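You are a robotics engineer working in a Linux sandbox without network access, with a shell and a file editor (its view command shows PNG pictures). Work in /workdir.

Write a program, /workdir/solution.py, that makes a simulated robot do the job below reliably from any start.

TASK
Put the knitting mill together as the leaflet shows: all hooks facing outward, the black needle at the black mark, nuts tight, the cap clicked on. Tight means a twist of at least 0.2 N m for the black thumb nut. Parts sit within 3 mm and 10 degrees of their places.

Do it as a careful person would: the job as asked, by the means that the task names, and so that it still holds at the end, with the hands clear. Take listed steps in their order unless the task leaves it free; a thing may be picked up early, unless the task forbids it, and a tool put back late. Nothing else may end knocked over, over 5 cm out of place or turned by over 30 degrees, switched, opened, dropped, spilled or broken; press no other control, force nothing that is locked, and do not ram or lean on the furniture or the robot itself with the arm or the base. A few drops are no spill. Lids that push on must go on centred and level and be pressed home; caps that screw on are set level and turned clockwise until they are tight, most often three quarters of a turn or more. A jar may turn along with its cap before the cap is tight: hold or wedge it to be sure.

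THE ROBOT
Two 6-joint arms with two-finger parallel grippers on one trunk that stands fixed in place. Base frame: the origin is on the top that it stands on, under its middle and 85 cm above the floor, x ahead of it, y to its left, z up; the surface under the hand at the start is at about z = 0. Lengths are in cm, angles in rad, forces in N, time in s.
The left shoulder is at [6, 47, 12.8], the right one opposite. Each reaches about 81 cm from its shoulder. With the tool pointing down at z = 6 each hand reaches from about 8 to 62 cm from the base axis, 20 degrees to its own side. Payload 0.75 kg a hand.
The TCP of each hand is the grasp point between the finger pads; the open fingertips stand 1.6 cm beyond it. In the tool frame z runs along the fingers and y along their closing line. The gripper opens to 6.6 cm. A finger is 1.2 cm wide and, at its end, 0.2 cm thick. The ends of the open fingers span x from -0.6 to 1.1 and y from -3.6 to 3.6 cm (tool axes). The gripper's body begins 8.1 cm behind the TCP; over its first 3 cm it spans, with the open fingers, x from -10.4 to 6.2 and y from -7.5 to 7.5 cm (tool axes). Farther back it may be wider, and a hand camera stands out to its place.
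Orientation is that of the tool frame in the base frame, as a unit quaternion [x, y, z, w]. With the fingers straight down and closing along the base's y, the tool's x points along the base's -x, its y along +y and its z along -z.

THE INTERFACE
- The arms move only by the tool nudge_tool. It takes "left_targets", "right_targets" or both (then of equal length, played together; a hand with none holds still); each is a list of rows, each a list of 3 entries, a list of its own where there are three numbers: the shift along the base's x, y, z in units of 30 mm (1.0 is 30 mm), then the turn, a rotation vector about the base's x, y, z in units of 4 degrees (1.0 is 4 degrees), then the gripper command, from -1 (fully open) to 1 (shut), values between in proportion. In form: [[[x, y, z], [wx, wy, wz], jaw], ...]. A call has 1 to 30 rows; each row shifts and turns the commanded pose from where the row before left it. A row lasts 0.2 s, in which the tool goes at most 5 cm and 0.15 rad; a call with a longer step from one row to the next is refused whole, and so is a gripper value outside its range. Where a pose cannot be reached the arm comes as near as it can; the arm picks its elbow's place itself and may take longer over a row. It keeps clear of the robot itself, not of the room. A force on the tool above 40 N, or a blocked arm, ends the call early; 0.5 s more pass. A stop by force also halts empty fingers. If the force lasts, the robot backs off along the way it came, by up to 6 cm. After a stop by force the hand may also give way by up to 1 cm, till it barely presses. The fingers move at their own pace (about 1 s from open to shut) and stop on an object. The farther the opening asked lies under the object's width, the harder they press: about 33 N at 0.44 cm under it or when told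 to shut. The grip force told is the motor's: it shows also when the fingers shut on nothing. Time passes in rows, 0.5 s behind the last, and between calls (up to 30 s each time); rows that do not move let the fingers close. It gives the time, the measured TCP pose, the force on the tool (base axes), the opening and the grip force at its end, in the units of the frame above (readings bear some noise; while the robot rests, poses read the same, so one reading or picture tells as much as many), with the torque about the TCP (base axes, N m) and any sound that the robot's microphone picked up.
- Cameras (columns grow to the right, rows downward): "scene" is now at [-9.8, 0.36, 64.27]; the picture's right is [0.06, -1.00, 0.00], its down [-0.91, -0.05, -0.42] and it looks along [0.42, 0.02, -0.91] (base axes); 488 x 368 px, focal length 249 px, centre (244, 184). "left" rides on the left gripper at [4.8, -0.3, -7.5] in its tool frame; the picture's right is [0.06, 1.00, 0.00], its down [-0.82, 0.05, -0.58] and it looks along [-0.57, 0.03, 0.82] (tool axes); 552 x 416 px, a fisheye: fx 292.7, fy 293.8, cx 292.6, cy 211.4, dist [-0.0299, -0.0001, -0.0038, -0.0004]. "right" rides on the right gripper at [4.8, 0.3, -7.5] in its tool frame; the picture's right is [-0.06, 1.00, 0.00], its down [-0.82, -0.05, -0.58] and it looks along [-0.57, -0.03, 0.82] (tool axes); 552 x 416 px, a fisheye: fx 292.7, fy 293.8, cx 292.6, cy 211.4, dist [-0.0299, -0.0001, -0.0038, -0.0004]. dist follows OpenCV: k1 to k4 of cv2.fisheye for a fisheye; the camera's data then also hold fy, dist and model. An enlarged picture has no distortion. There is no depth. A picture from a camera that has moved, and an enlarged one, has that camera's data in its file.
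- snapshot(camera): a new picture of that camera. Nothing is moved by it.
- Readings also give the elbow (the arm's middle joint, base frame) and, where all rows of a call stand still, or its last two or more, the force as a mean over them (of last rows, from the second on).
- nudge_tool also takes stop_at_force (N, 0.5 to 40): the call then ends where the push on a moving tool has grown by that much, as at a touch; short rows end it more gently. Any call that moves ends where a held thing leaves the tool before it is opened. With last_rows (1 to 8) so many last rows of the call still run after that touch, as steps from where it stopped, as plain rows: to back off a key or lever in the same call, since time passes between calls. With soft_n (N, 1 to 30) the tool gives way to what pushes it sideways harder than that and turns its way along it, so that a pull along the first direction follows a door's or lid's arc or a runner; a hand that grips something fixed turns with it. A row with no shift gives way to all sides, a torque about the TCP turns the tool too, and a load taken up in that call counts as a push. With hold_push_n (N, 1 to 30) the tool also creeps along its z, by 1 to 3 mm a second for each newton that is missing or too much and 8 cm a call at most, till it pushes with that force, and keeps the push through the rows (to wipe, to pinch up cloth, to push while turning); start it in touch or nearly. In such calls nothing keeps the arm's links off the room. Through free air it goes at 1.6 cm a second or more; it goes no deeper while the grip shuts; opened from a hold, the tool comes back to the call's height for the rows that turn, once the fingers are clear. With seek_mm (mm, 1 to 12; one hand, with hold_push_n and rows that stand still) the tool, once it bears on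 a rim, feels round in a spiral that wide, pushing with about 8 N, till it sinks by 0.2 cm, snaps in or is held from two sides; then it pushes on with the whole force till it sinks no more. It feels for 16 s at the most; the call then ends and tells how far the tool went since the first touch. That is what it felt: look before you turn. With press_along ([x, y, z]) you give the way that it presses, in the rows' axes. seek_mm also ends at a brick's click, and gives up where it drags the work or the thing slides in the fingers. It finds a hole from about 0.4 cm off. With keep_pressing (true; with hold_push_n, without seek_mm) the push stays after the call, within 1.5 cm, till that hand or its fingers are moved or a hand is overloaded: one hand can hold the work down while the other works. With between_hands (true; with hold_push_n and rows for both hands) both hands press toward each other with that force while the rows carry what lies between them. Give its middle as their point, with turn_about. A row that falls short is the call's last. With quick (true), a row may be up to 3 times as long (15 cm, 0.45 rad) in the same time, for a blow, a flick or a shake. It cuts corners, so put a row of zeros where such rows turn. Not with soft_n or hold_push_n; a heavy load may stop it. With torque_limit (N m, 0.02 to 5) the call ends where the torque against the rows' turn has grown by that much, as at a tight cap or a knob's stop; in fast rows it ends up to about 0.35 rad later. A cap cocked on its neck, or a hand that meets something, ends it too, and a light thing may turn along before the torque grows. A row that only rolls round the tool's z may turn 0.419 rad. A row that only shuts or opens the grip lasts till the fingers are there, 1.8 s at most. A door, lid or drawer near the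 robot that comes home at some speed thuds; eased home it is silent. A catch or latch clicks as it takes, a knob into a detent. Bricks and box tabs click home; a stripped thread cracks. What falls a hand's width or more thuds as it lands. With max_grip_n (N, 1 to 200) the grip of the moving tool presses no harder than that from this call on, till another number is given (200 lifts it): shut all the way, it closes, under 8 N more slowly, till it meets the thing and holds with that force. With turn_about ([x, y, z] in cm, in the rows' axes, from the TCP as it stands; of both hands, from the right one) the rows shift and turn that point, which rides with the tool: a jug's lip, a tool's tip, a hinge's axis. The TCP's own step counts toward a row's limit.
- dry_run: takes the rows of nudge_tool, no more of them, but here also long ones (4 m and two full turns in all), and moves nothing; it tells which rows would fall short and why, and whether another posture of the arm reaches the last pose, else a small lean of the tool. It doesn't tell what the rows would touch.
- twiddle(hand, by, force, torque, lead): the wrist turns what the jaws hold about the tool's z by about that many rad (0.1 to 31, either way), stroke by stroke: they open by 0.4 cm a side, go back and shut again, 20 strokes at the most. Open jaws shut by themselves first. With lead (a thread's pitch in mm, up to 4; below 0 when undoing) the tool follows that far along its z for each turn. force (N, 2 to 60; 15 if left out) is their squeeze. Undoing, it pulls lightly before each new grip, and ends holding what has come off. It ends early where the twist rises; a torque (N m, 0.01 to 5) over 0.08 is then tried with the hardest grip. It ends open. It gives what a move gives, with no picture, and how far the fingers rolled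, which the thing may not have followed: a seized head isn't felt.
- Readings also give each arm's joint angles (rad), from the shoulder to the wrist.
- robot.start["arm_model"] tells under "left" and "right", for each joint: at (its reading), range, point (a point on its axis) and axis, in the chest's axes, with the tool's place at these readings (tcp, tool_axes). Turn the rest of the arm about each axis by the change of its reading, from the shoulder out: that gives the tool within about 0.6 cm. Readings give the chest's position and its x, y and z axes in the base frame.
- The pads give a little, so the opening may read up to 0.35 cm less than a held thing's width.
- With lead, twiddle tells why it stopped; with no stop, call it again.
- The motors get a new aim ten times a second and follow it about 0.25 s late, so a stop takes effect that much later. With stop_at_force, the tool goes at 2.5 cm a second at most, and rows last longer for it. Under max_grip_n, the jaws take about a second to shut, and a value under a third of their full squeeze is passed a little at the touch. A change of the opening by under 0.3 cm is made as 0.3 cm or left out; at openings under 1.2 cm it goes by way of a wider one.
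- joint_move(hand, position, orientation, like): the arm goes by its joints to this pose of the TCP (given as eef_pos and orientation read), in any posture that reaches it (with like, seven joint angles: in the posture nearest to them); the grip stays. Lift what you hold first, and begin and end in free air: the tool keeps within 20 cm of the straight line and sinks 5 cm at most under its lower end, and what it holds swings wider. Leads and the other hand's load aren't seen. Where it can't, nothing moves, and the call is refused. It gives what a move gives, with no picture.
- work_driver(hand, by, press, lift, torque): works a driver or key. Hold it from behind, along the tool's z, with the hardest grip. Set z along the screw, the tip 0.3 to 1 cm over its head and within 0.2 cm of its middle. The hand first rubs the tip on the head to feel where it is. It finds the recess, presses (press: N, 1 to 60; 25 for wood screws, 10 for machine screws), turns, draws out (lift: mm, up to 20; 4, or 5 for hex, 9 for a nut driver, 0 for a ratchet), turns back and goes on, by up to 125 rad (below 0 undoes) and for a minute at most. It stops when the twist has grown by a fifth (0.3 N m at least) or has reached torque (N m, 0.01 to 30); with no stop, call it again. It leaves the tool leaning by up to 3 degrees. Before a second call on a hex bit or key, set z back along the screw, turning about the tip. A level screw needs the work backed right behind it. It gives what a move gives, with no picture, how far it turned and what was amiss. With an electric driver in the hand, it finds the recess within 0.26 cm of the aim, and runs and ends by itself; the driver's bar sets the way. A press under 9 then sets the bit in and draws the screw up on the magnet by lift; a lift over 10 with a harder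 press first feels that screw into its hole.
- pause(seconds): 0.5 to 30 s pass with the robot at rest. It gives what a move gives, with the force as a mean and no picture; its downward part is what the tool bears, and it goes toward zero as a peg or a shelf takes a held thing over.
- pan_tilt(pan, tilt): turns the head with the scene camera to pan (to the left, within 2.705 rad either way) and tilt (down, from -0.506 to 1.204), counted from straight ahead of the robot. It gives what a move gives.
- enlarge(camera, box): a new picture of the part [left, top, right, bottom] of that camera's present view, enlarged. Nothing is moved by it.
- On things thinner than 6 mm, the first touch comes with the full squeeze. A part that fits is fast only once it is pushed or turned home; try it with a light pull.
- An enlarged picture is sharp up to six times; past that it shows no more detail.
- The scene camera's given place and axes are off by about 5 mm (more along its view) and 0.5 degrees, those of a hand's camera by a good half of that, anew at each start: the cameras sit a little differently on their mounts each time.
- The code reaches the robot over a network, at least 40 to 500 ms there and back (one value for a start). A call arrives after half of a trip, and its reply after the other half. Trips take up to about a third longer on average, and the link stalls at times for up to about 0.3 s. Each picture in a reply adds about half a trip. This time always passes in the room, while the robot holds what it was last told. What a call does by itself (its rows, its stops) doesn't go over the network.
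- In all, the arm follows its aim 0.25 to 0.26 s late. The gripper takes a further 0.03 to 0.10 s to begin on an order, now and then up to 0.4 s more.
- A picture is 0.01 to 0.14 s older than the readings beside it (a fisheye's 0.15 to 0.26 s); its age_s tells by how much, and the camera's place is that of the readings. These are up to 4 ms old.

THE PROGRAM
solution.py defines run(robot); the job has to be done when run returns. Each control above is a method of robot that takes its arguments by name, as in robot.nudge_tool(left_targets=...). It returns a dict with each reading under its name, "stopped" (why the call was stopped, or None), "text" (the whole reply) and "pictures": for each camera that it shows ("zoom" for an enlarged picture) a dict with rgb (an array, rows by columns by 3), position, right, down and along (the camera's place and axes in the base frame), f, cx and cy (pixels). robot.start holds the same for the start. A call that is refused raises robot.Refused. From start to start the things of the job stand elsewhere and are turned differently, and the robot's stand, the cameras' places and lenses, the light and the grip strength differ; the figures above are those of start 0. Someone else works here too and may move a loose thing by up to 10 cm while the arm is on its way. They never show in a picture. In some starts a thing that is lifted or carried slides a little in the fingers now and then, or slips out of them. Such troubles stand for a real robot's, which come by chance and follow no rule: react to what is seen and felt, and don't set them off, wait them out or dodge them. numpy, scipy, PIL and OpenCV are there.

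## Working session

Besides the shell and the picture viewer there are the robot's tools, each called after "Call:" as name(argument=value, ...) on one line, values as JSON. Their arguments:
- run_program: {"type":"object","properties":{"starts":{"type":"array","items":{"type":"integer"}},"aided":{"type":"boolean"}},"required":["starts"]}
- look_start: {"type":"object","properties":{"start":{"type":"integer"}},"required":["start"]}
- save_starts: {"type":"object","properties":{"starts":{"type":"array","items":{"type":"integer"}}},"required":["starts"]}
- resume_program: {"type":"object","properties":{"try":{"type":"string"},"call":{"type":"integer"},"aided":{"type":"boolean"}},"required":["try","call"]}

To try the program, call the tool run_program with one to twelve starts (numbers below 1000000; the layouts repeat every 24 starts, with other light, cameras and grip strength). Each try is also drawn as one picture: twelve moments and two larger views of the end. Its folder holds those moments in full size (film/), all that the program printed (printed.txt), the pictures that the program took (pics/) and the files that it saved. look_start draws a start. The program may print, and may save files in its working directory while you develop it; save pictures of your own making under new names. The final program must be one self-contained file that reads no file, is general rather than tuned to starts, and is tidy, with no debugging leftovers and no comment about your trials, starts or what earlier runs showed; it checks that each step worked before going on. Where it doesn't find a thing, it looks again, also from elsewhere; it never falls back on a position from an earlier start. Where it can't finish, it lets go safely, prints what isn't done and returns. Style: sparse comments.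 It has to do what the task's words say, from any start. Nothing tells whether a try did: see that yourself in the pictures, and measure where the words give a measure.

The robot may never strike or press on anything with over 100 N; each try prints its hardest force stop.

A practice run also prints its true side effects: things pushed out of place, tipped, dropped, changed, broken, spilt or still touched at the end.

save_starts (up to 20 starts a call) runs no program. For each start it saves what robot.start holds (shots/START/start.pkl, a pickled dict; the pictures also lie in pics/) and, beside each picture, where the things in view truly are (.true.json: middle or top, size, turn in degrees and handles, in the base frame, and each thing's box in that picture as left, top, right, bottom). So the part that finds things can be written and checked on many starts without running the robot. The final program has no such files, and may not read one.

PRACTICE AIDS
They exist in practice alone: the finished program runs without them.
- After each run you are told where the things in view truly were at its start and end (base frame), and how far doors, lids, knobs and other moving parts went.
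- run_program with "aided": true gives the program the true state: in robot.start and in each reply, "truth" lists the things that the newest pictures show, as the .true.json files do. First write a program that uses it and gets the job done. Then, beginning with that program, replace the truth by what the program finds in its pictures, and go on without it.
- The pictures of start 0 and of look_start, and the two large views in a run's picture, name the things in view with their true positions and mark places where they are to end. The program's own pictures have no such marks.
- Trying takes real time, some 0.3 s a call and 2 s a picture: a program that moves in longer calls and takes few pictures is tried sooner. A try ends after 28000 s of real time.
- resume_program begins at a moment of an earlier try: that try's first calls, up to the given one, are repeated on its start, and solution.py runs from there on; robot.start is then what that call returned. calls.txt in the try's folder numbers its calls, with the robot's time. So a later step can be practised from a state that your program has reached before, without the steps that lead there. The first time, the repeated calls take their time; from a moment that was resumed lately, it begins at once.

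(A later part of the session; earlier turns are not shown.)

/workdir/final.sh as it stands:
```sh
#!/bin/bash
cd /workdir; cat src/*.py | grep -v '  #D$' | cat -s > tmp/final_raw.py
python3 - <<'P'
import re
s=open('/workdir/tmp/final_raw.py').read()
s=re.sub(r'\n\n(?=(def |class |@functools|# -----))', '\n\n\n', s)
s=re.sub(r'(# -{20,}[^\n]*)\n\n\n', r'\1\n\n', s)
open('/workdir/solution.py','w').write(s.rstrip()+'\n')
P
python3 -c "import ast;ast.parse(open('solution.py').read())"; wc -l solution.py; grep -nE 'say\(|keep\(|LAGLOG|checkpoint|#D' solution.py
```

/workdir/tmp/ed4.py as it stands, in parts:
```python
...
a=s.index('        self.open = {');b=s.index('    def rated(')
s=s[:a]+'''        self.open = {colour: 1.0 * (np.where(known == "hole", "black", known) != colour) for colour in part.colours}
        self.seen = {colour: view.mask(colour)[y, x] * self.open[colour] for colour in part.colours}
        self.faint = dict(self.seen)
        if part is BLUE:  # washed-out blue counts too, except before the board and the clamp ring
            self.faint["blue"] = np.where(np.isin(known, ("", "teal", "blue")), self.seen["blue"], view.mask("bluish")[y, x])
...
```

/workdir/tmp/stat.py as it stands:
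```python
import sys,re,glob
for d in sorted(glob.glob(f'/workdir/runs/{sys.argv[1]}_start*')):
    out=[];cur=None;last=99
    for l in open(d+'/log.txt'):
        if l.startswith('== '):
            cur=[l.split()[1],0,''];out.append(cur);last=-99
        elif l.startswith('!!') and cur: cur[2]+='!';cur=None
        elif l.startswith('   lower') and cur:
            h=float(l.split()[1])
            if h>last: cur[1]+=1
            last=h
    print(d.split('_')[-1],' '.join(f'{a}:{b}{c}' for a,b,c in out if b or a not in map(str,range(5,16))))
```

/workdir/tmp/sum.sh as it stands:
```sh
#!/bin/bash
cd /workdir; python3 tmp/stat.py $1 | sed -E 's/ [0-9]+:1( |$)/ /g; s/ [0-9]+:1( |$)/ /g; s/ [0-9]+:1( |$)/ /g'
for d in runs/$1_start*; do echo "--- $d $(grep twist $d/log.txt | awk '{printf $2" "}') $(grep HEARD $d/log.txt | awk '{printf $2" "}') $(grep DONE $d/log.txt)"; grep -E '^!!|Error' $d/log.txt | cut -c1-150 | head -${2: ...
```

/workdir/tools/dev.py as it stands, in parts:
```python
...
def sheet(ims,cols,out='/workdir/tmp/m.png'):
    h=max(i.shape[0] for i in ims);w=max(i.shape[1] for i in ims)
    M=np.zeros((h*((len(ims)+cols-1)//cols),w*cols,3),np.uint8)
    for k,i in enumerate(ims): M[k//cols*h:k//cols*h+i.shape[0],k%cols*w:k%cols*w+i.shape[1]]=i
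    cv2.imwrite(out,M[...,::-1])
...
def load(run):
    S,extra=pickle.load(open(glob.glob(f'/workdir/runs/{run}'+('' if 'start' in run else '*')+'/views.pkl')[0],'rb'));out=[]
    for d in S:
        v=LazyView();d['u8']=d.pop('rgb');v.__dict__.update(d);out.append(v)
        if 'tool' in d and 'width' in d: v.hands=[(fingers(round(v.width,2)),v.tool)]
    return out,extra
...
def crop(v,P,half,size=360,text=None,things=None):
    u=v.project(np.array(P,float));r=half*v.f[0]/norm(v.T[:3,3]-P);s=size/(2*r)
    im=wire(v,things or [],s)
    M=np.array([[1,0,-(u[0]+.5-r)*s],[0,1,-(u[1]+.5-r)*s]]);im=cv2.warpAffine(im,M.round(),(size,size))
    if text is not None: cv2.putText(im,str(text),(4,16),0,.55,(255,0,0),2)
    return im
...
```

Call:
run_program(starts=[88,89,90,91,96,97,98,99,100,101,102,103])

```text
start 88: the program ran to its end; ended at 1223 s after 737 calls; force stops 0; side effects: none; picture: runs/052_start88/film.png
truly, at the start (base frame, cm): yellow gear ring middle [24.8, 32.2, 1.6], turned 166.0 degrees; teal clamp ring middle [24.8, -24.0, 1.4], turned -50.0 degrees; black hook needle middle [11.0, 21.4, 4.5], turned -180.0 degrees; blue hook needle middle [11.0, 17.8, 4.5], turned -180.0 degrees; blue hook needle middle [11.0, 14.2, 4.5], turned -180.0 degrees; blue hook needle middle [11.0, -28.6, 4.5], turned -180.0 degrees; blue hook needle middle [11.0, -32.2, 4.5], turned -180.0 degrees; blue hook needle middle [11.0, 32.2, 4.5], turned -180.0 degrees; blue hook needle middle [11.0, 28.6, 4.5], turned -180.0 degrees; blue hook needle middle [11.0, 25.0, 4.5], turned -180.0 degrees; white crank wheel middle [10.9, -2.8, 4.2], turned -90.0 degrees; green yarn guide middle [36.8, 16.2, 1.2], turned -38.0 degrees; orange row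 counter middle [1.8, 11.8, 1.1], turned 13.0 degrees; black thumb nut middle [11.1, 9.2, 1.7], turned -90.0 degrees; black thumb nut middle [11.1, 4.0, 1.7], turned -90.0 degrees; eyelet press lever middle [39.5, -48.0, 29.9], turned to -0.0 degrees (shut 0.0, open 50.0)
truly, at the end (base frame, cm): yellow gear ring middle [23.6, -0.3, 3.0], turned 83.0 degrees; teal clamp ring middle [23.6, -0.2, 4.4], turned -62.0 degrees; black hook needle middle [18.6, 0.0, 8.1], turned 178.0 degrees; blue hook needle middle [26.3, 4.0, 8.1], turned 58.0 degrees; blue hook needle middle [28.2, 2.1, 8.1], turned 28.0 degrees; blue hook needle middle [28.7, -0.4, 8.1], turned -2.0 degrees; blue hook needle middle [27.9, -2.9, 8.1], turned -32.0 degrees; blue hook needle middle [26.0, -4.8, 8.1], turned -62.0 degrees; blue hook needle middle [23.4, -5.3, 8.1], turned -92.0 degrees; blue hook needle middle [21.0, -4.5, 8.1], turned -122.0 degrees; blue hook needle middle [19.1, -2.6, 8.1], turned -152.0 degrees; blue hook needle middle [19.3, 2.5, 8.1], turned 147.0 degrees; blue hook needle middle [21.3, 4.3, 8.1], turned 118.0 degrees; blue hook needle middle [23.8, 4.8, 8.1], turned 88.0 degrees; white crank wheel middle [17.4, -7.2, 5.6], turned -91.0 degrees; green yarn guide middle [30.1, 3.9, 6.6], turned 33.0 degrees
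truly, parts that move: eyelet press lever turns from 0 (shut) to 50 (open) degrees: -0 at the start, -0 to -0 on the way, -0 at the end

start 89: the program ran to its end; ended at 1318 s after 739 calls; force stops 0; side effects: none; picture: runs/052_start89/film.png
truly, at the start (base frame, cm): yellow gear ring middle [23.0, 32.1, 1.6], turned -143.0 degrees; teal clamp ring middle [24.8, -24.0, 1.4], turned -50.0 degrees; black hook needle middle [11.0, 21.4, 4.5], turned 180.0 degrees; blue hook needle middle [11.0, 17.8, 4.5], turned 180.0 degrees; blue hook needle middle [11.0, 14.2, 4.5], turned 180.0 degrees; blue hook needle middle [11.0, -25.0, 4.5], turned 180.0 degrees; blue hook needle middle [11.0, -28.6, 4.5], turned 180.0 degrees; blue hook needle middle [11.0, -32.2, 4.5], turned 180.0 degrees; blue hook needle middle [11.0, 32.2, 4.5], turned 180.0 degrees; blue hook needle middle [11.0, 28.6, 4.5], turned 180.0 degrees; blue hook needle middle [11.0, 25.0, 4.5], turned 180.0 degrees; white crank wheel middle [10.9, -2.8, 4.2], turned -90.0 degrees; green yarn guide middle [22.9, 19.0, 1.5], turned 59.0 degrees; orange row counter middle [-0.1, 24.0, 1.1], turned -167.0 degrees; black thumb nut middle [11.1, 9.2, 1.7], turned -90.0 degrees; black thumb nut middle [11.1, 4.0, 1.7], turned -90.0 degrees
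truly, at the end (base frame, cm): yellow gear ring middle [23.7, -0.3, 3.0], turned -125.0 degrees; teal clamp ring middle [23.7, -0.3, 4.4], turned -63.0 degrees; black hook needle middle [18.6, -0.2, 8.1], turned 177.0 degrees; blue hook needle middle [26.4, 3.9, 8.1], turned 57.0 degrees; blue hook needle middle [28.1, 1.9, 8.1], turned 27.0 degrees; blue hook needle middle [28.7, -0.6, 8.1], turned -3.0 degrees; blue hook needle middle [27.9, -3.1, 8.1], turned -33.0 degrees; blue hook needle middle [26.0, -4.9, 8.1], turned -63.0 degrees; blue hook needle middle [23.5, -5.5, 8.1], turned -93.0 degrees; blue hook needle middle [21.0, -4.6, 8.1], turned -123.0 degrees; blue hook needle middle [19.2, -2.8, 8.1], turned -153.0 degrees; blue hook needle middle [19.4, 2.3, 8.1], turned 147.0 degrees; blue hook needle middle [21.3, 4.0, 8.1], turned 117.0 degrees; blue hook needle middle [23.9, 4.6, 8.1], turned 88.0 degrees; white crank wheel middle [17.4, -7.2, 5.6], turned -93.0 degrees; green yarn guide middle [30.1, 3.6, 6.5], turned 32.0 degrees
truly, parts that move: eyelet press lever turns from 0 (shut) to 50 (open) degrees: -0 at the start, -0 to -0 on the way, -0 at the end

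start 90: the program ran to its end; ended at 1302 s after 697 calls; force stops 0; side effects: none; picture: runs/052_start90/film.png
truly, at the start (base frame, cm): yellow gear ring middle [32.4, 26.1, 1.6], turned -82.0 degrees; teal clamp ring middle [24.8, -24.0, 1.4], turned -50.0 degrees; black hook needle middle [11.0, 21.4, 4.5], turned 180.0 degrees; blue hook needle middle [11.0, 17.8, 4.5], turned 180.0 degrees; blue hook needle middle [11.0, 14.2, 4.5], turned 180.0 degrees; blue hook needle middle [11.0, -14.2, 4.5], turned 180.0 degrees; blue hook needle middle [11.0, -17.8, 4.5], turned 180.0 degrees; blue hook needle middle [11.0, -21.4, 4.5], turned 180.0 degrees; blue hook needle middle [11.0, -25.0, 4.5], turned 180.0 degrees; blue hook needle middle [11.0, -28.6, 4.5], turned 180.0 degrees; blue hook needle middle [11.0, -32.2, 4.5], turned 180.0 degrees; blue hook needle middle [11.0, 32.2, 4.5], turned 180.0 degrees; blue hook needle middle [11.0, 28.6, 4.5], turned 180.0 degrees; blue hook needle middle [11.0, 25.0, 4.5], turned 180.0 degrees; white crank wheel middle [10.9, -2.8, 4.2], turned -90.0 degrees; green yarn guide middle [35.6, 14.2, 0.8], turned -155.0 degrees
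truly, at the end (base frame, cm): yellow gear ring middle [23.7, -0.2, 3.0], turned -165.0 degrees; teal clamp ring middle [23.7, -0.3, 4.4], turned -62.0 degrees; black hook needle middle [18.7, 0.0, 8.1], turned 177.0 degrees; blue hook needle middle [26.4, 4.1, 8.1], turned 58.0 degrees; blue hook needle middle [28.2, 2.2, 8.1], turned 28.0 degrees; blue hook needle middle [28.7, -0.4, 8.1], turned -2.0 degrees; blue hook needle middle [27.9, -2.9, 8.1], turned -32.0 degrees; blue hook needle middle [26.1, -4.7, 8.1], turned -62.0 degrees; blue hook needle middle [23.5, -5.2, 8.1], turned -92.0 degrees; blue hook needle middle [21.0, -4.5, 8.1], turned -123.0 degrees; blue hook needle middle [19.2, -2.5, 8.1], turned -153.0 degrees; blue hook needle middle [19.4, 2.5, 8.1], turned 148.0 degrees; blue hook needle middle [21.3, 4.3, 8.1], turned 118.0 degrees; blue hook needle middle [24.0, 4.9, 8.1], turned 88.0 degrees; white crank wheel middle [17.4, -7.0, 5.6], turned -93.0 degrees; green yarn guide middle [30.2, 4.0, 6.6], turned 33.0 degrees

start 91: the program ran to its end; ended at 1321 s after 745 calls; force stops 0; side effects: none; picture: runs/052_start91/film.png
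truly, at the start (base frame, cm): yellow gear ring middle [31.4, 29.2, 1.5], turned 96.0 degrees; teal clamp ring middle [24.8, -24.0, 1.4], turned -50.0 degrees; black hook needle middle [11.0, 21.4, 4.5], turned -180.0 degrees; blue hook needle middle [11.0, 17.8, 4.5], turned -180.0 degrees; blue hook needle middle [11.0, 14.2, 4.5], turned -180.0 degrees; blue hook needle middle [11.0, -21.4, 4.5], turned -180.0 degrees; blue hook needle middle [11.0, -25.0, 4.5], turned -180.0 degrees; blue hook needle middle [11.0, -28.6, 4.5], turned -180.0 degrees; blue hook needle middle [11.0, -32.2, 4.5], turned -180.0 degrees; blue hook needle middle [11.0, 32.2, 4.5], turned -180.0 degrees; blue hook needle middle [11.0, 28.6, 4.5], turned -180.0 degrees; blue hook needle middle [11.0, 25.0, 4.5], turned -180.0 degrees; white crank wheel middle [10.9, -2.8, 4.2], turned -90.0 degrees; green yarn guide middle [21.9, 17.2, 1.5], turned 171.0 degrees; orange row counter middle [0.2, 24.3, 1.1], turned -146.0 degrees; black thumb nut middle [11.1, 9.2, 1.7], turned -90.0 degrees
truly, at the end (base frame, cm): yellow gear ring middle [23.8, 0.0, 3.0], turned 94.0 degrees; teal clamp ring middle [23.8, 0.0, 4.4], turned -61.0 degrees; black hook needle middle [18.7, 0.2, 8.1], turned 177.0 degrees; blue hook needle middle [26.4, 4.3, 8.1], turned 59.0 degrees; blue hook needle middle [28.2, 2.5, 8.1], turned 29.0 degrees; blue hook needle middle [28.8, 0.0, 8.1], turned -1.0 degrees; blue hook needle middle [28.1, -2.6, 8.1], turned -31.0 degrees; blue hook needle middle [26.2, -4.4, 8.1], turned -61.0 degrees; blue hook needle middle [23.6, -4.9, 8.1], turned -91.0 degrees; blue hook needle middle [21.2, -4.3, 8.1], turned -121.0 degrees; blue hook needle middle [19.3, -2.4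, 8.1], turned -151.0 degrees; blue hook needle middle [19.4, 2.7, 8.1], turned 149.0 degrees; blue hook needle middle [21.3, 4.5, 8.1], turned 119.0 degrees; blue hook needle middle [23.9, 5.1, 8.1], turned 89.0 degrees; white crank wheel middle [17.6, -6.9, 5.6], turned -91.0 degrees; green yarn guide middle [30.1, 4.3, 6.5], turned 34.0 degrees

start 96: the program ran to its end; ended at 1407 s after 779 calls; force stops 0; side effects: none; picture: runs/052_start96/film.png
truly, at the start (base frame, cm): yellow gear ring middle [32.4, 31.1, 1.4], turned -71.0 degrees; teal clamp ring middle [24.8, -24.0, 1.4], turned -50.0 degrees; black hook needle middle [11.0, 21.4, 4.5], turned -180.0 degrees; blue hook needle middle [11.0, 17.8, 4.5], turned -180.0 degrees; blue hook needle middle [11.0, 14.2, 4.5], turned -180.0 degrees; blue hook needle middle [11.0, -14.2, 4.5], turned -180.0 degrees; blue hook needle middle [11.0, -17.8, 4.5], turned -180.0 degrees; blue hook needle middle [11.0, -21.4, 4.5], turned -180.0 degrees; blue hook needle middle [11.0, -25.0, 4.5], turned -180.0 degrees; blue hook needle middle [11.0, -28.6, 4.5], turned -180.0 degrees; blue hook needle middle [11.0, -32.2, 4.5], turned -180.0 degrees; blue hook needle middle [11.0, 32.2, 4.5], turned -180.0 degrees; blue hook needle middle [11.0, 28.6, 4.5], turned -180.0 degrees; blue hook needle middle [11.0, 25.0, 4.5], turned -180.0 degrees; white crank wheel middle [10.9, -2.8, 4.2], turned -90.0 degrees; green yarn guide middle [19.4, 24.0, 1.5], turned -78.0 degrees
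truly, at the end (base frame, cm): yellow gear ring middle [23.6, -0.2, 3.0], turned -73.0 degrees; teal clamp ring middle [23.6, -0.2, 4.4], turned -62.0 degrees; black hook needle middle [18.6, 0.1, 8.1], turned 177.0 degrees; blue hook needle middle [26.3, 4.1, 8.1], turned 58.0 degrees; blue hook needle middle [28.0, 2.2, 8.1], turned 28.0 degrees; blue hook needle middle [28.6, -0.4, 8.1], turned -2.0 degrees; blue hook needle middle [27.8, -2.9, 8.1], turned -32.0 degrees; blue hook needle middle [25.9, -4.7, 8.1], turned -61.0 degrees; blue hook needle middle [23.3, -5.2, 8.1], turned -92.0 degrees; blue hook needle middle [20.9, -4.4, 8.1], turned -122.0 degrees; blue hook needle middle [19.1, -2.5, 8.1], turned -150.0 degrees; blue hook needle middle [19.3, 2.6, 8.1], turned 148.0 degrees; blue hook needle middle [21.2, 4.3, 8.1], turned 118.0 degrees; blue hook needle middle [23.8, 4.8, 8.1], turned 88.0 degrees; white crank wheel middle [17.3, -7.1, 5.6], turned -95.0 degrees; green yarn guide middle [30.1, 4.0, 6.6], turned 33.0 degrees

start 97: the program ran to its end; ended at 1244 s after 719 calls; force stops 0; side effects: none; picture: runs/052_start97/film.png
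truly, at the start (base frame, cm): yellow gear ring middle [29.7, 35.4, 1.3], turned -26.0 degrees; teal clamp ring middle [24.8, -24.0, 1.4], turned -50.0 degrees; black hook needle middle [11.0, 21.4, 4.5], turned -180.0 degrees; blue hook needle middle [11.0, 17.8, 4.5], turned -180.0 degrees; blue hook needle middle [11.0, 14.2, 4.5], turned -180.0 degrees; blue hook needle middle [11.0, -14.2, 4.5], turned -180.0 degrees; blue hook needle middle [11.0, -17.8, 4.5], turned -180.0 degrees; blue hook needle middle [11.0, -21.4, 4.5], turned -180.0 degrees; blue hook needle middle [11.0, -25.0, 4.5], turned -180.0 degrees; blue hook needle middle [11.0, -28.6, 4.5], turned -180.0 degrees; blue hook needle middle [11.0, -32.2, 4.5], turned -180.0 degrees; blue hook needle middle [11.0, 32.2, 4.5], turned -180.0 degrees; blue hook needle middle [11.0, 28.6, 4.5], turned -180.0 degrees; blue hook needle middle [11.0, 25.0, 4.5], turned -180.0 degrees; white crank wheel middle [10.9, -2.8, 4.2], turned -90.0 degrees; green yarn guide middle [36.3, 14.9, 1.2], turned -28.0 degrees
truly, at the end (base frame, cm): yellow gear ring middle [23.7, -0.1, 3.0], turned -47.0 degrees; teal clamp ring middle [23.7, -0.1, 4.4], turned -61.0 degrees; black hook needle middle [18.7, 0.1, 8.1], turned 178.0 degrees; blue hook needle middle [26.3, 4.3, 8.1], turned 59.0 degrees; blue hook needle middle [28.1, 2.3, 8.1], turned 29.0 degrees; blue hook needle middle [28.7, -0.2, 8.1], turned -2.0 degrees; blue hook needle middle [28.0, -2.7, 8.1], turned -32.0 degrees; blue hook needle middle [26.1, -4.5, 8.1], turned -62.0 degrees; blue hook needle middle [23.5, -5.1, 8.1], turned -92.0 degrees; blue hook needle middle [21.1, -4.4, 8.1], turned -121.0 degrees; blue hook needle middle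 [19.3, -2.5, 8.1], turned -152.0 degrees; blue hook needle middle [19.4, 2.6, 8.1], turned 148.0 degrees; blue hook needle middle [21.3, 4.4, 8.1], turned 119.0 degrees; blue hook needle middle [23.8, 4.9, 8.1], turned 88.0 degrees; white crank wheel middle [17.5, -7.1, 5.6], turned -94.0 degrees; green yarn guide middle [30.1, 4.1, 6.5], turned 33.0 degrees

start 98: the program ran to its end; ended at 1416 s after 771 calls; force stops 0; side effects: none; picture: runs/052_start98/film.png
truly, at the start (base frame, cm): yellow gear ring middle [27.2, 29.3, 1.6], turned 92.0 degrees; teal clamp ring middle [24.8, -24.0, 1.4], turned -50.0 degrees; black hook needle middle [11.0, 21.4, 4.5], turned 180.0 degrees; blue hook needle middle [11.0, 17.8, 4.5], turned 180.0 degrees; blue hook needle middle [11.0, 14.2, 4.5], turned 180.0 degrees; blue hook needle middle [11.0, -14.2, 4.5], turned 180.0 degrees; blue hook needle middle [11.0, -17.8, 4.5], turned 180.0 degrees; blue hook needle middle [11.0, -21.4, 4.5], turned 180.0 degrees; blue hook needle middle [11.0, -25.0, 4.5], turned 180.0 degrees; blue hook needle middle [11.0, -28.6, 4.5], turned 180.0 degrees; blue hook needle middle [11.0, -32.2, 4.5], turned 180.0 degrees; blue hook needle middle [11.0, 32.2, 4.5], turned 180.0 degrees; blue hook needle middle [11.0, 28.6, 4.5], turned 180.0 degrees; blue hook needle middle [11.0, 25.0, 4.5], turned 180.0 degrees; white crank wheel middle [10.9, -2.8, 4.2], turned -90.0 degrees; green yarn guide middle [28.4, 17.2, 1.5], turned 159.0 degrees
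truly, at the end (base frame, cm): yellow gear ring middle [23.9, 0.1, 3.0], turned 110.0 degrees; teal clamp ring middle [23.9, 0.1, 4.4], turned -62.0 degrees; black hook needle middle [18.8, 0.2, 8.1], turned 176.0 degrees; blue hook needle middle [26.5, 4.3, 8.1], turned 58.0 degrees; blue hook needle middle [28.3, 2.4, 8.1], turned 28.0 degrees; blue hook needle middle [28.9, -0.1, 8.1], turned -2.0 degrees; blue hook needle middle [28.1, -2.7, 8.1], turned -33.0 degrees; blue hook needle middle [26.1, -4.4, 8.1], turned -63.0 degrees; blue hook needle middle [23.6, -5.0, 8.1], turned -93.0 degrees; blue hook needle middle [21.1, -4.2, 8.1], turned -122.0 degrees; blue hook needle middle [19.3, -2.3, 8.1], turned -153.0 degrees; blue hook needle middle [19.6, 2.8, 8.1], turned 148.0 degrees; blue hook needle middle [21.4, 4.5, 8.1], turned 118.0 degrees; blue hook needle middle [24.0, 5.1, 8.1], turned 88.0 degrees; white crank wheel middle [17.5, -6.8, 5.6], turned -93.0 degrees; green yarn guide middle [30.2, 4.2, 6.6], turned 33.0 degrees

start 99: the program ran to its end; ended at 1206 s after 712 calls; force stops 0; side effects: none; picture: runs/052_start99/film.png
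truly, at the start (base frame, cm): yellow gear ring middle [23.3, 29.5, 1.6], turned 127.0 degrees; teal clamp ring middle [24.8, -24.0, 1.4], turned -50.0 degrees; black hook needle middle [11.0, 21.4, 4.5], turned 180.0 degrees; blue hook needle middle [11.0, 17.8, 4.5], turned 180.0 degrees; blue hook needle middle [11.0, 14.2, 4.5], turned 180.0 degrees; blue hook needle middle [11.0, -14.2, 4.5], turned 180.0 degrees; blue hook needle middle [11.0, -17.8, 4.5], turned 180.0 degrees; blue hook needle middle [11.0, -21.4, 4.5], turned 180.0 degrees; blue hook needle middle [11.0, -25.0, 4.5], turned 180.0 degrees; blue hook needle middle [11.0, -28.6, 4.5], turned 180.0 degrees; blue hook needle middle [11.0, -32.2, 4.5], turned 180.0 degrees; blue hook needle middle [11.0, 32.2, 4.5], turned 180.0 degrees; blue hook needle middle [11.0, 28.6, 4.5], turned 180.0 degrees; blue hook needle middle [11.0, 25.0, 4.5], turned 180.0 degrees; white crank wheel middle [10.9, -2.8, 4.2], turned -90.0 degrees; green yarn guide middle [40.2, 20.8, 0.6], turned 92.0 degrees
truly, at the end (base frame, cm): yellow gear ring middle [23.8, 0.1, 3.0], turned 145.0 degrees; teal clamp ring middle [23.8, 0.0, 4.4], turned -62.0 degrees; black hook needle middle [18.7, 0.2, 8.1], turned 177.0 degrees; blue hook needle middle [26.5, 4.2, 8.1], turned 57.0 degrees; blue hook needle middle [28.2, 2.4, 8.1], turned 27.0 degrees; blue hook needle middle [28.8, -0.2, 8.1], turned -2.0 degrees; blue hook needle middle [28.0, -2.7, 8.1], turned -32.0 degrees; blue hook needle middle [26.1, -4.5, 8.1], turned -63.0 degrees; blue hook needle middle [23.6, -5.0, 8.1], turned -92.0 degrees; blue hook needle middle [21.0, -4.2, 8.1], turned -122.0 degrees; blue hook needle middle [19.3, -2.3, 8.1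], turned -152.0 degrees; blue hook needle middle [19.5, 2.8, 8.1], turned 148.0 degrees; blue hook needle middle [21.4, 4.5, 8.1], turned 118.0 degrees; blue hook needle middle [24.0, 5.1, 8.1], turned 88.0 degrees; white crank wheel middle [17.5, -6.8, 5.6], turned -92.0 degrees; green yarn guide middle [30.3, 4.1, 6.6], turned 33.0 degrees

start 100: the program ran to its end; ended at 1265 s after 790 calls; force stops 0; side effects: none; picture: runs/052_start100/film.png
truly, at the start (base frame, cm): yellow gear ring middle [31.6, 26.0, 1.6], turned 78.0 degrees; teal clamp ring middle [24.8, -24.0, 1.4], turned -50.0 degrees; black hook needle middle [11.0, 21.4, 4.5], turned 180.0 degrees; blue hook needle middle [11.0, 17.8, 4.5], turned 180.0 degrees; blue hook needle middle [11.0, 14.2, 4.5], turned 180.0 degrees; blue hook needle middle [11.0, -14.2, 4.5], turned 180.0 degrees; blue hook needle middle [11.0, -17.8, 4.5], turned 180.0 degrees; blue hook needle middle [11.0, -21.4, 4.5], turned 180.0 degrees; blue hook needle middle [11.0, -25.0, 4.5], turned 180.0 degrees; blue hook needle middle [11.0, -28.6, 4.5], turned 180.0 degrees; blue hook needle middle [11.0, -32.2, 4.5], turned 180.0 degrees; blue hook needle middle [11.0, 32.2, 4.5], turned 180.0 degrees; blue hook needle middle [11.0, 28.6, 4.5], turned 180.0 degrees; blue hook needle middle [11.0, 25.0, 4.5], turned 180.0 degrees; white crank wheel middle [10.9, -2.8, 4.2], turned -90.0 degrees; green yarn guide middle [21.2, 24.6, 1.5], turned 4.0 degrees
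truly, at the end (base frame, cm): yellow gear ring middle [23.8, 0.1, 3.0], turned -4.0 degrees; teal clamp ring middle [23.8, 0.1, 4.4], turned -62.0 degrees; black hook needle middle [18.7, 0.2, 8.1], turned 178.0 degrees; blue hook needle middle [26.4, 4.3, 8.1], turned 58.0 degrees; blue hook needle middle [28.2, 2.4, 8.1], turned 28.0 degrees; blue hook needle middle [28.8, 0.0, 8.1], turned -2.0 degrees; blue hook needle middle [28.0, -2.6, 8.1], turned -32.0 degrees; blue hook needle middle [26.2, -4.3, 8.1], turned -62.0 degrees; blue hook needle middle [23.6, -5.0, 8.1], turned -91.0 degrees; blue hook needle middle [21.1, -4.2, 8.1], turned -122.0 degrees; blue hook needle middle [19.3, -2.3, 8.1], turned -152.0 degrees; blue hook needle middle [19.4, 2.8, 8.1], turned 149.0 degrees; blue hook needle middle [21.4, 4.5, 8.1], turned 118.0 degrees; blue hook needle middle [23.8, 5.1, 8.1], turned 88.0 degrees; white crank wheel middle [17.6, -6.8, 5.6], turned -92.0 degrees; green yarn guide middle [30.1, 4.3, 6.6], turned 33.0 degrees

start 101: the program ran to its end; ended at 1355 s after 765 calls; force stops 0; side effects: none; picture: runs/052_start101/film.png
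truly, at the start (base frame, cm): yellow gear ring middle [26.3, 34.4, 1.6], turned 64.0 degrees; teal clamp ring middle [24.8, -24.0, 1.4], turned -50.0 degrees; black hook needle middle [11.0, 21.4, 4.5], turned 180.0 degrees; blue hook needle middle [11.0, 17.8, 4.5], turned 180.0 degrees; blue hook needle middle [11.0, 14.2, 4.5], turned 180.0 degrees; blue hook needle middle [11.0, -14.2, 4.5], turned 180.0 degrees; blue hook needle middle [11.0, -17.8, 4.5], turned 180.0 degrees; blue hook needle middle [11.0, -21.4, 4.5], turned 180.0 degrees; blue hook needle middle [11.0, -25.0, 4.5], turned 180.0 degrees; blue hook needle middle [11.0, -28.6, 4.5], turned 180.0 degrees; blue hook needle middle [11.0, -32.2, 4.5], turned 180.0 degrees; blue hook needle middle [11.0, 32.2, 4.5], turned 180.0 degrees; blue hook needle middle [11.0, 28.6, 4.5], turned 180.0 degrees; blue hook needle middle [11.0, 25.0, 4.5], turned 180.0 degrees; white crank wheel middle [10.9, -2.8, 4.2], turned -90.0 degrees; green yarn guide middle [19.3, 14.8, 1.5], turned -91.0 degrees
truly, at the end (base frame, cm): yellow gear ring middle [23.7, 0.4, 3.0], turned -18.0 degrees; teal clamp ring middle [23.8, 0.3, 4.4], turned -61.0 degrees; black hook needle middle [18.7, 0.5, 8.1], turned 176.0 degrees; blue hook needle middle [26.4, 4.6, 8.1], turned 58.0 degrees; blue hook needle middle [28.2, 2.7, 8.1], turned 28.0 degrees; blue hook needle middle [28.8, 0.2, 8.1], turned -2.0 degrees; blue hook needle middle [28.0, -2.4, 8.1], turned -32.0 degrees; blue hook needle middle [26.1, -4.2, 8.1], turned -62.0 degrees; blue hook needle middle [23.6, -4.7, 8.1], turned -92.0 degrees; blue hook needle middle [21.0, -4.0, 8.1], turned -122.0 degrees; blue hook needle middle [19.2, -2.1, 8.1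], turned -152.0 degrees; blue hook needle middle [19.5, 3.0, 8.1], turned 148.0 degrees; blue hook needle middle [21.4, 4.8, 8.1], turned 118.0 degrees; blue hook needle middle [23.9, 5.4, 8.1], turned 88.0 degrees; white crank wheel middle [17.5, -6.5, 5.6], turned -95.0 degrees; green yarn guide middle [30.0, 4.5, 6.5], turned 33.0 degrees

start 102: the program ran to its end; ended at 1414 s after 744 calls; force stops 0; side effects: none; picture: runs/052_start102/film.png
truly, at the start (base frame, cm): yellow gear ring middle [25.3, 36.8, 1.3], turned -172.0 degrees; teal clamp ring middle [24.8, -24.0, 1.4], turned -50.0 degrees; black hook needle middle [11.0, 21.4, 4.5], turned -180.0 degrees; blue hook needle middle [11.0, 17.8, 4.5], turned -180.0 degrees; blue hook needle middle [11.0, 14.2, 4.5], turned -180.0 degrees; blue hook needle middle [11.1, -14.2, 4.5], turned -180.0 degrees; blue hook needle middle [11.1, -17.8, 4.5], turned -180.0 degrees; blue hook needle middle [11.1, -21.4, 4.5], turned -180.0 degrees; blue hook needle middle [11.1, -25.0, 4.5], turned -180.0 degrees; blue hook needle middle [11.1, -28.6, 4.5], turned -180.0 degrees; blue hook needle middle [11.1, -32.2, 4.5], turned -180.0 degrees; blue hook needle middle [11.0, 32.2, 4.5], turned -180.0 degrees; blue hook needle middle [11.0, 28.6, 4.5], turned -180.0 degrees; blue hook needle middle [11.0, 25.0, 4.5], turned -180.0 degrees; white crank wheel middle [10.9, -2.8, 4.2], turned -90.0 degrees; green yarn guide middle [35.4, 23.9, 1.2], turned -67.0 degrees
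truly, at the end (base frame, cm): yellow gear ring middle [23.8, 0.0, 3.0], turned 105.0 degrees; teal clamp ring middle [24.0, 0.1, 4.4], turned -61.0 degrees; black hook needle middle [18.8, 0.2, 8.1], turned 179.0 degrees; blue hook needle middle [26.5, 4.4, 8.1], turned 59.0 degrees; blue hook needle middle [28.3, 2.5, 8.1], turned 27.0 degrees; blue hook needle middle [29.0, 0.0, 8.1], turned -1.0 degrees; blue hook needle middle [28.2, -2.6, 8.1], turned -31.0 degrees; blue hook needle middle [26.3, -4.4, 8.1], turned -62.0 degrees; blue hook needle middle [23.8, -5.0, 8.1], turned -91.0 degrees; blue hook needle middle [21.3, -4.3, 8.1], turned -121.0 degrees; blue hook needle middle [19.4, -2.4, 8.1], turned -151.0 degrees; blue hook needle middle [19.6, 2.7, 8.1], turned 149.0 degrees; blue hook needle middle [21.5, 4.5, 8.1], turned 119.0 degrees; blue hook needle middle [24.0, 5.1, 8.1], turned 89.0 degrees; white crank wheel middle [17.8, -7.0, 5.6], turned -91.0 degrees; green yarn guide middle [30.2, 4.3, 6.6], turned 34.0 degrees

start 103: the program ran to its end; ended at 1471 s after 711 calls; force stops 0; side effects: none; picture: runs/052_start103/film.png
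truly, at the start (base frame, cm): yellow gear ring middle [22.8, 37.4, 1.3], turned 39.0 degrees; teal clamp ring middle [24.8, -24.0, 1.4], turned -50.0 degrees; black hook needle middle [11.1, 21.4, 4.5], turned 180.0 degrees; blue hook needle middle [11.0, 17.8, 4.5], turned 180.0 degrees; blue hook needle middle [11.0, 14.2, 4.5], turned 180.0 degrees; blue hook needle middle [11.0, -14.2, 4.5], turned 180.0 degrees; blue hook needle middle [11.0, -17.8, 4.5], turned 180.0 degrees; blue hook needle middle [11.0, -21.4, 4.5], turned 180.0 degrees; blue hook needle middle [11.0, -25.0, 4.5], turned 180.0 degrees; blue hook needle middle [11.0, -28.6, 4.5], turned 180.0 degrees; blue hook needle middle [11.0, -32.2, 4.5], turned 180.0 degrees; blue hook needle middle [11.1, 32.2, 4.5], turned 180.0 degrees; blue hook needle middle [11.1, 28.6, 4.5], turned 180.0 degrees; blue hook needle middle [11.1, 25.0, 4.5], turned 180.0 degrees; white crank wheel middle [10.9, -2.8, 4.2], turned -90.0 degrees; green yarn guide middle [24.6, 15.3, 1.5], turned -111.0 degrees
truly, at the end (base frame, cm): yellow gear ring middle [23.7, 0.3, 3.0], turned -42.0 degrees; teal clamp ring middle [23.8, 0.2, 4.4], turned -61.0 degrees; black hook needle middle [18.7, 0.2, 8.1], turned 179.0 degrees; blue hook needle middle [26.4, 4.5, 8.1], turned 60.0 degrees; blue hook needle middle [28.2, 2.6, 8.1], turned 29.0 degrees; blue hook needle middle [28.8, 0.1, 8.1], turned -1.0 degrees; blue hook needle middle [28.1, -2.4, 8.1], turned -31.0 degrees; blue hook needle middle [26.2, -4.2, 8.1], turned -61.0 degrees; blue hook needle middle [23.7, -4.8, 8.1], turned -91.0 degrees; blue hook needle middle [21.2, -4.1, 8.1], turned -121.0 degrees; blue hook needle middle [19.4, -2.3, 8.1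], turned -151.0 degrees; blue hook needle middle [19.4, 2.8, 8.1], turned 149.0 degrees; blue hook needle middle [21.3, 4.6, 8.1], turned 119.0 degrees; blue hook needle middle [23.9, 5.3, 8.1], turned 89.0 degrees; white crank wheel middle [17.7, -6.9, 5.6], turned -91.0 degrees; green yarn guide middle [30.1, 4.5, 6.6], turned 34.0 degrees
```

```bash
cd /workdir; tmp/sum.sh 052 6; grep -c 'low route' runs/052_start*/log.txt | tr '\n' ' '; cat > tmp/d1.py <<'E'
exec(open('/workdir/tools/dev.py').read())
ims=[]
for d in sorted(glob.glob('runs/052_start*')):
    V,ex=load(d[5:]);ims.append(crop(V[-1],ex['mill'][:3,3]+4*Z,13.5,380,d[14:]));del V
sheet(ims,4)
E
python3 tmp/d1.py
```

```text
start100 7:1 15:1 18:2 
start101 7:1 15:1 19:1! 
start102 0:0! 7:1 15:1 
start103 3:2 11:1 19:1 
start88 7:1 14:2 19:0 19:0 
start89 1:0 7:2 15:1 
start90 7:1 15:1 19:0 
start91 7:1 9:2 14:2 
start96 7:1 15:1 
start97 7:1 15:1 19:0 19:0 
start98 1:2 9:1 17:1 
start99 1:2 9:1 17:1 
--- runs/052_start100 0.30 0.29  snap  DONE 0 True t 1260.5 calls 788
--- runs/052_start101 0.34 0.31  snap  DONE 0 True t 1350.5 calls 763
!! the left hand cannot reach [30.2  6.1  8.7] t 1222.8 call 687 [[], []]
--- runs/052_start102 0.30 0.32  snap  DONE 0 True t 1407.3 calls 742
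!! the left arm was stopped on its way: stopped in row 5 (left hand): the held thing left the tool; the commanded pose is now the measured one t 138.2
--- runs/052_start103 0.32 0.31  snap  DONE 0 True t 1463.2 calls 709
--- runs/052_start88 0.33 0.31  snap  DONE 0 True t 1219.5 calls 735
--- runs/052_start89 0.29 0.30  snap  DONE 0 True t 1313.0 calls 737
--- runs/052_start90 0.31 0.29  snap  DONE 0 True t 1296.1 calls 695
--- runs/052_start91 0.31 0.30  snap  DONE 0 True t 1316.2 calls 743
--- runs/052_start96 0.30 0.31  snap  DONE 0 True t 1400.6 calls 777
--- runs/052_start97 0.33 0.30  snap  DONE 0 True t 1239.4 calls 717
--- runs/052_start98 0.32 0.28 0.31  snap  DONE 0 True t 1410.5 calls 769
--- runs/052_start99 0.30 0.30  snap  DONE 0 True t 1201.5 calls 710
runs/052_start100/log.txt:2 runs/052_start101/log.txt:2 runs/052_start102/log.txt:2 runs/052_start103/log.txt:2 runs/052_start88/log.txt:2 runs/052_start89/log.txt:2 runs/052_start90/log.txt:3 runs/052_start91/log.txt:2 runs/052_start96/log.txt:2 runs/052_start97/log.txt:2 runs/052_start98/log.txt:2 runs/052_start99/log.txt:2 
```

View /workdir/tmp/m.png

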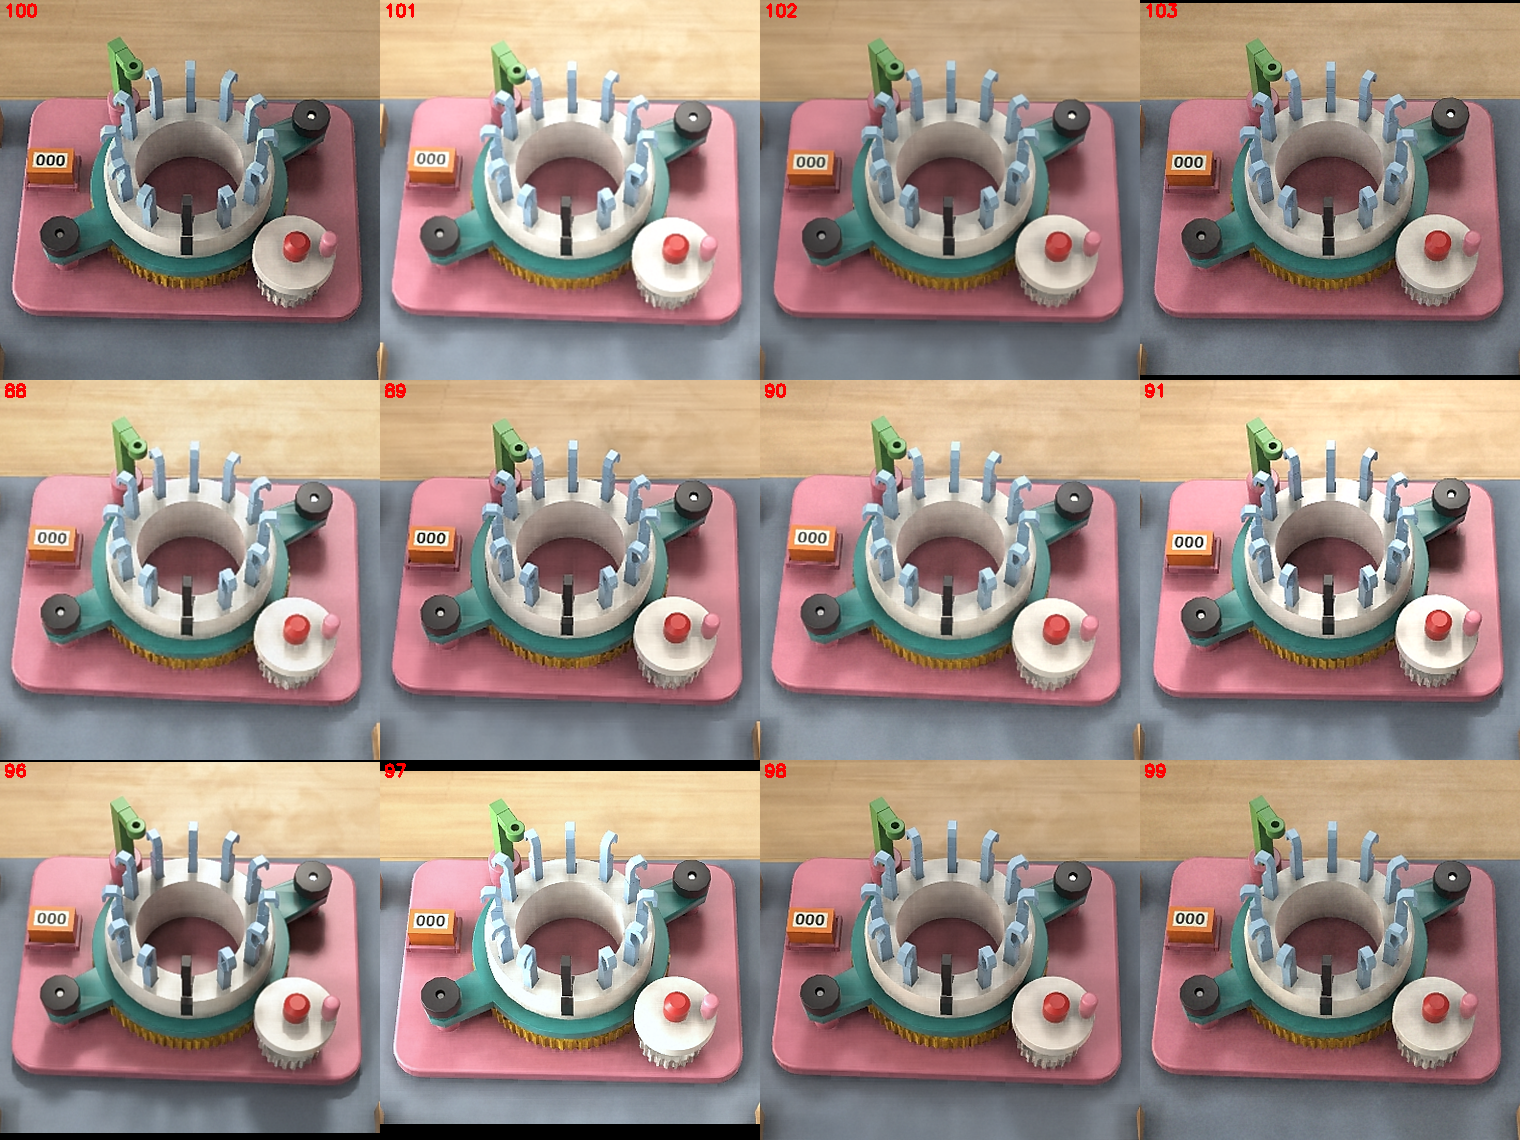

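```bash
cd /workdir && ./final.sh; awk 'length>120{print FILENAME":"FNR": "length}' solution.py | wc -l; awk 'length>120{print FNR": "$0}' solution.py; python3 - <<'P'
import ast,re,collections
s=open('/workdir/solution.py').read();t=ast.parse(s)
names=collections.Counter(re.findall(r'[A-Za-z_]\w*',s))
defs=set()
for n in ast.walk(t):
    if isinstance(n,(ast.FunctionDef,ast.ClassDef)): defs.add(n.name)
    if isinstance(n,ast.Attribute) and isinstance(n.ctx,ast.Store): defs.add(n.attr)
    if isinstance(n,ast.Name) and isinstance(n.ctx,ast.Store): defs.add(n.id)
    if isinstance(n,ast.alias): defs.add(n.asname or n.name)
print('once:',[d for d in defs if names[d]==1])
loads={n.attr for n in ast.walk(t) if isinstance(n,ast.Attribute) and isinstance(n.ctx,ast.Load)}
print('attrs never read:',{n.attr for n in ast.walk(t) if isinstance(n,ast.Attribute) and isinstance(n.ctx,ast.Store)}-loads)
for f in ast.walk(t):
    if isinstance(f,ast.FunctionDef):
        st={n.id for n in ast.walk(f) if isinstance(n,ast.Name) and isinstance(n.ctx,ast.Store)}|{a.arg for a in f.args.args}
        ld={n.id for n in ast.walk(f) if isinstance(n,ast.Name) and isinstance(n.ctx,ast.Load)}
        if st-ld-{'_','self'}: print(f.name,st-ld-{'_','self'})
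P
grep -n '#' solution.py
```

```text
1866 solution.py
16
334:     cool = ramp((rgb[..., 2] - rgb[..., 0]) / (rgb.max(2) + 0.03), 0, 0.16) * ((own == "blue") & (beyond != ""))[:, None]
471:     *(Solid(box(x, (-0.35, 0.35), (TOP - 0.5, TOP + 0.02)), "black", traced=False) for x in ((-5.85, -5.3), (-4.3, -3.68))),
969:             self.faint["blue"] = np.where(np.isin(known, ("", "teal", "blue")), self.seen["blue"], view.mask("bluish")[y, x])
1152:             view = View(self.robot.enlarge(camera="scene", box=self.wide.box(around, zoom))["pictures"]["zoom"], self.gain)
1219:                 guess = min((guess, guess @ spin(np.pi)), key=lambda T: view.sample(view.project(put(T, MARK))[None]).mean())
1277:         for arm, (x, y, yaw) in itertools.product(self.arms, ((26, 20, -90), (18, 6, -45), (36, 6, -135), (12, 22, -90))):
1291:                 if fit.score > 0.62 and found < wanted and close.shows(close.project(put(fit.T, part.corners))).mean() > 0.7:
1401:     return (12 * max(0, 0.55 - gap_left) ** 2 + 15 * max(0, 0.1 - gap_left) + 8 * max(0, sunk) + 3 * max(0, 0.15 - margin)
1415:         picks = sorted(((stance_cost(bench, arm, start @ turn @ grasp.T, grasp.opening, HOVER, near[None]), start @ turn)
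1420:                                            grasp.width + 0.7, seat.entry + seat.lookout + 0.5 - seat.release, near[seat]),
1454:             for T in holes for key in piece.part.keys if all(norm(other.T[:3, 3] - T[:3, 3]) > 1 for other in bench.pieces)]
1494:                 found = sorted(found + (plans(self, piece, piece.T, seats) if seats else []), key=lambda plan: plan.cost)
1528:                 leaning = [moved(middle, np.r_[0, 0, 0, radial(a * DEG) * 20 * DEG]) @ inv(middle) @ T for a in range(0, 360, 60)]
1560:         self.gripped = moved(nominal, gap(nominal, inv(arm.true()) @ piece.T @ centre) * [1, 0, 1, 0, 1, 0]) @ inv(centre)
1607:         above, firm = np.inf, self.plan.piece.part is not YELLOW  # a fingertip would wedge between that ring and the drum
1632:         self.travel(arm, raised(end, seat.entry + seat.lookout) @ inv(self.held), put(self.held, part.corners), plan.piece)
once: []
attrs never read: {'found'}
blobs {'count'}
cinch {'tool'}
107:# ---------------------------------------------------------------- vision
109:# hue and its tolerance in degrees, the saturations where the colour begins and is sure, their change with hue
113:GREY = np.array([0.93, 1.0, 1.065])  # the board's colour, to which each camera is balanced
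114:BLOOM = 0.4  # pixels by which the brighter side spreads over an edge, per unit of contrast
137:    s = s - slope * off * (ramp(v, 0.95, 0.82) if colour == "orange" else 1)  # overexposed orange turns yellowish
415:# ---------------------------------------------------------------- the kit's shapes
447:PALM = [Solid(corners, "black", step=9, traced=False) for corners in (  # rail, bracket and camera
575:PRESS = Grasp((0, 0, 1.5), 0, 0, 0).T  # the shut fingertips on the cap
612:# ---------------------------------------------------------------- the arms
614:FRICTION = np.array([2.5, 14, 4, 3, 3.5, 3]) * 1e-3  # rad by which a moving joint trails its command
615:GIVE = np.array([1, 4, 1, 0, 0, 0]) * 1e-3  # rad by which it trails for each N m
636:        self.limits[[2, 4], 0] = 0.42, 0.25  # clear of the stretched elbow and the straight wrist
642:        self.jaw, self.drag = OPEN, [0.05]  # drag: the torques read while the wrist turned freely
643:        # joint offsets, give under load, shoulder's place, camera's shift and turn
648:        # command's offset, sag under load, friction, friction under load, local rest
903:# ---------------------------------------------------------------- finding things
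968:        if part is BLUE:  # washed-out blue counts too, except before the board and the clamp ring
970:        if part is CRANK:  # so does shaded white
1113:# ---------------------------------------------------------------- the bench
1357:# ---------------------------------------------------------------- planning
1461:        return []  # it would topple
1467:# ---------------------------------------------------------------- the work
1469:TWISTS = 0.29, 0.27, 0.25, 0.21  # N m beyond the wrist's own friction that count as tight, grip by grip
1470:THREAD = 12 * np.pi  # rad from the thread's start down to the lug
1471:SLACK = 0.25  # cm by which a part may read short of its seat
1607:        above, firm = np.inf, self.plan.piece.part is not YELLOW  # a fingertip would wedge between that ring and the drum
1702:        proud = off[2] > slack and piece.part is not YELLOW  # the clamp ring takes that one down
```

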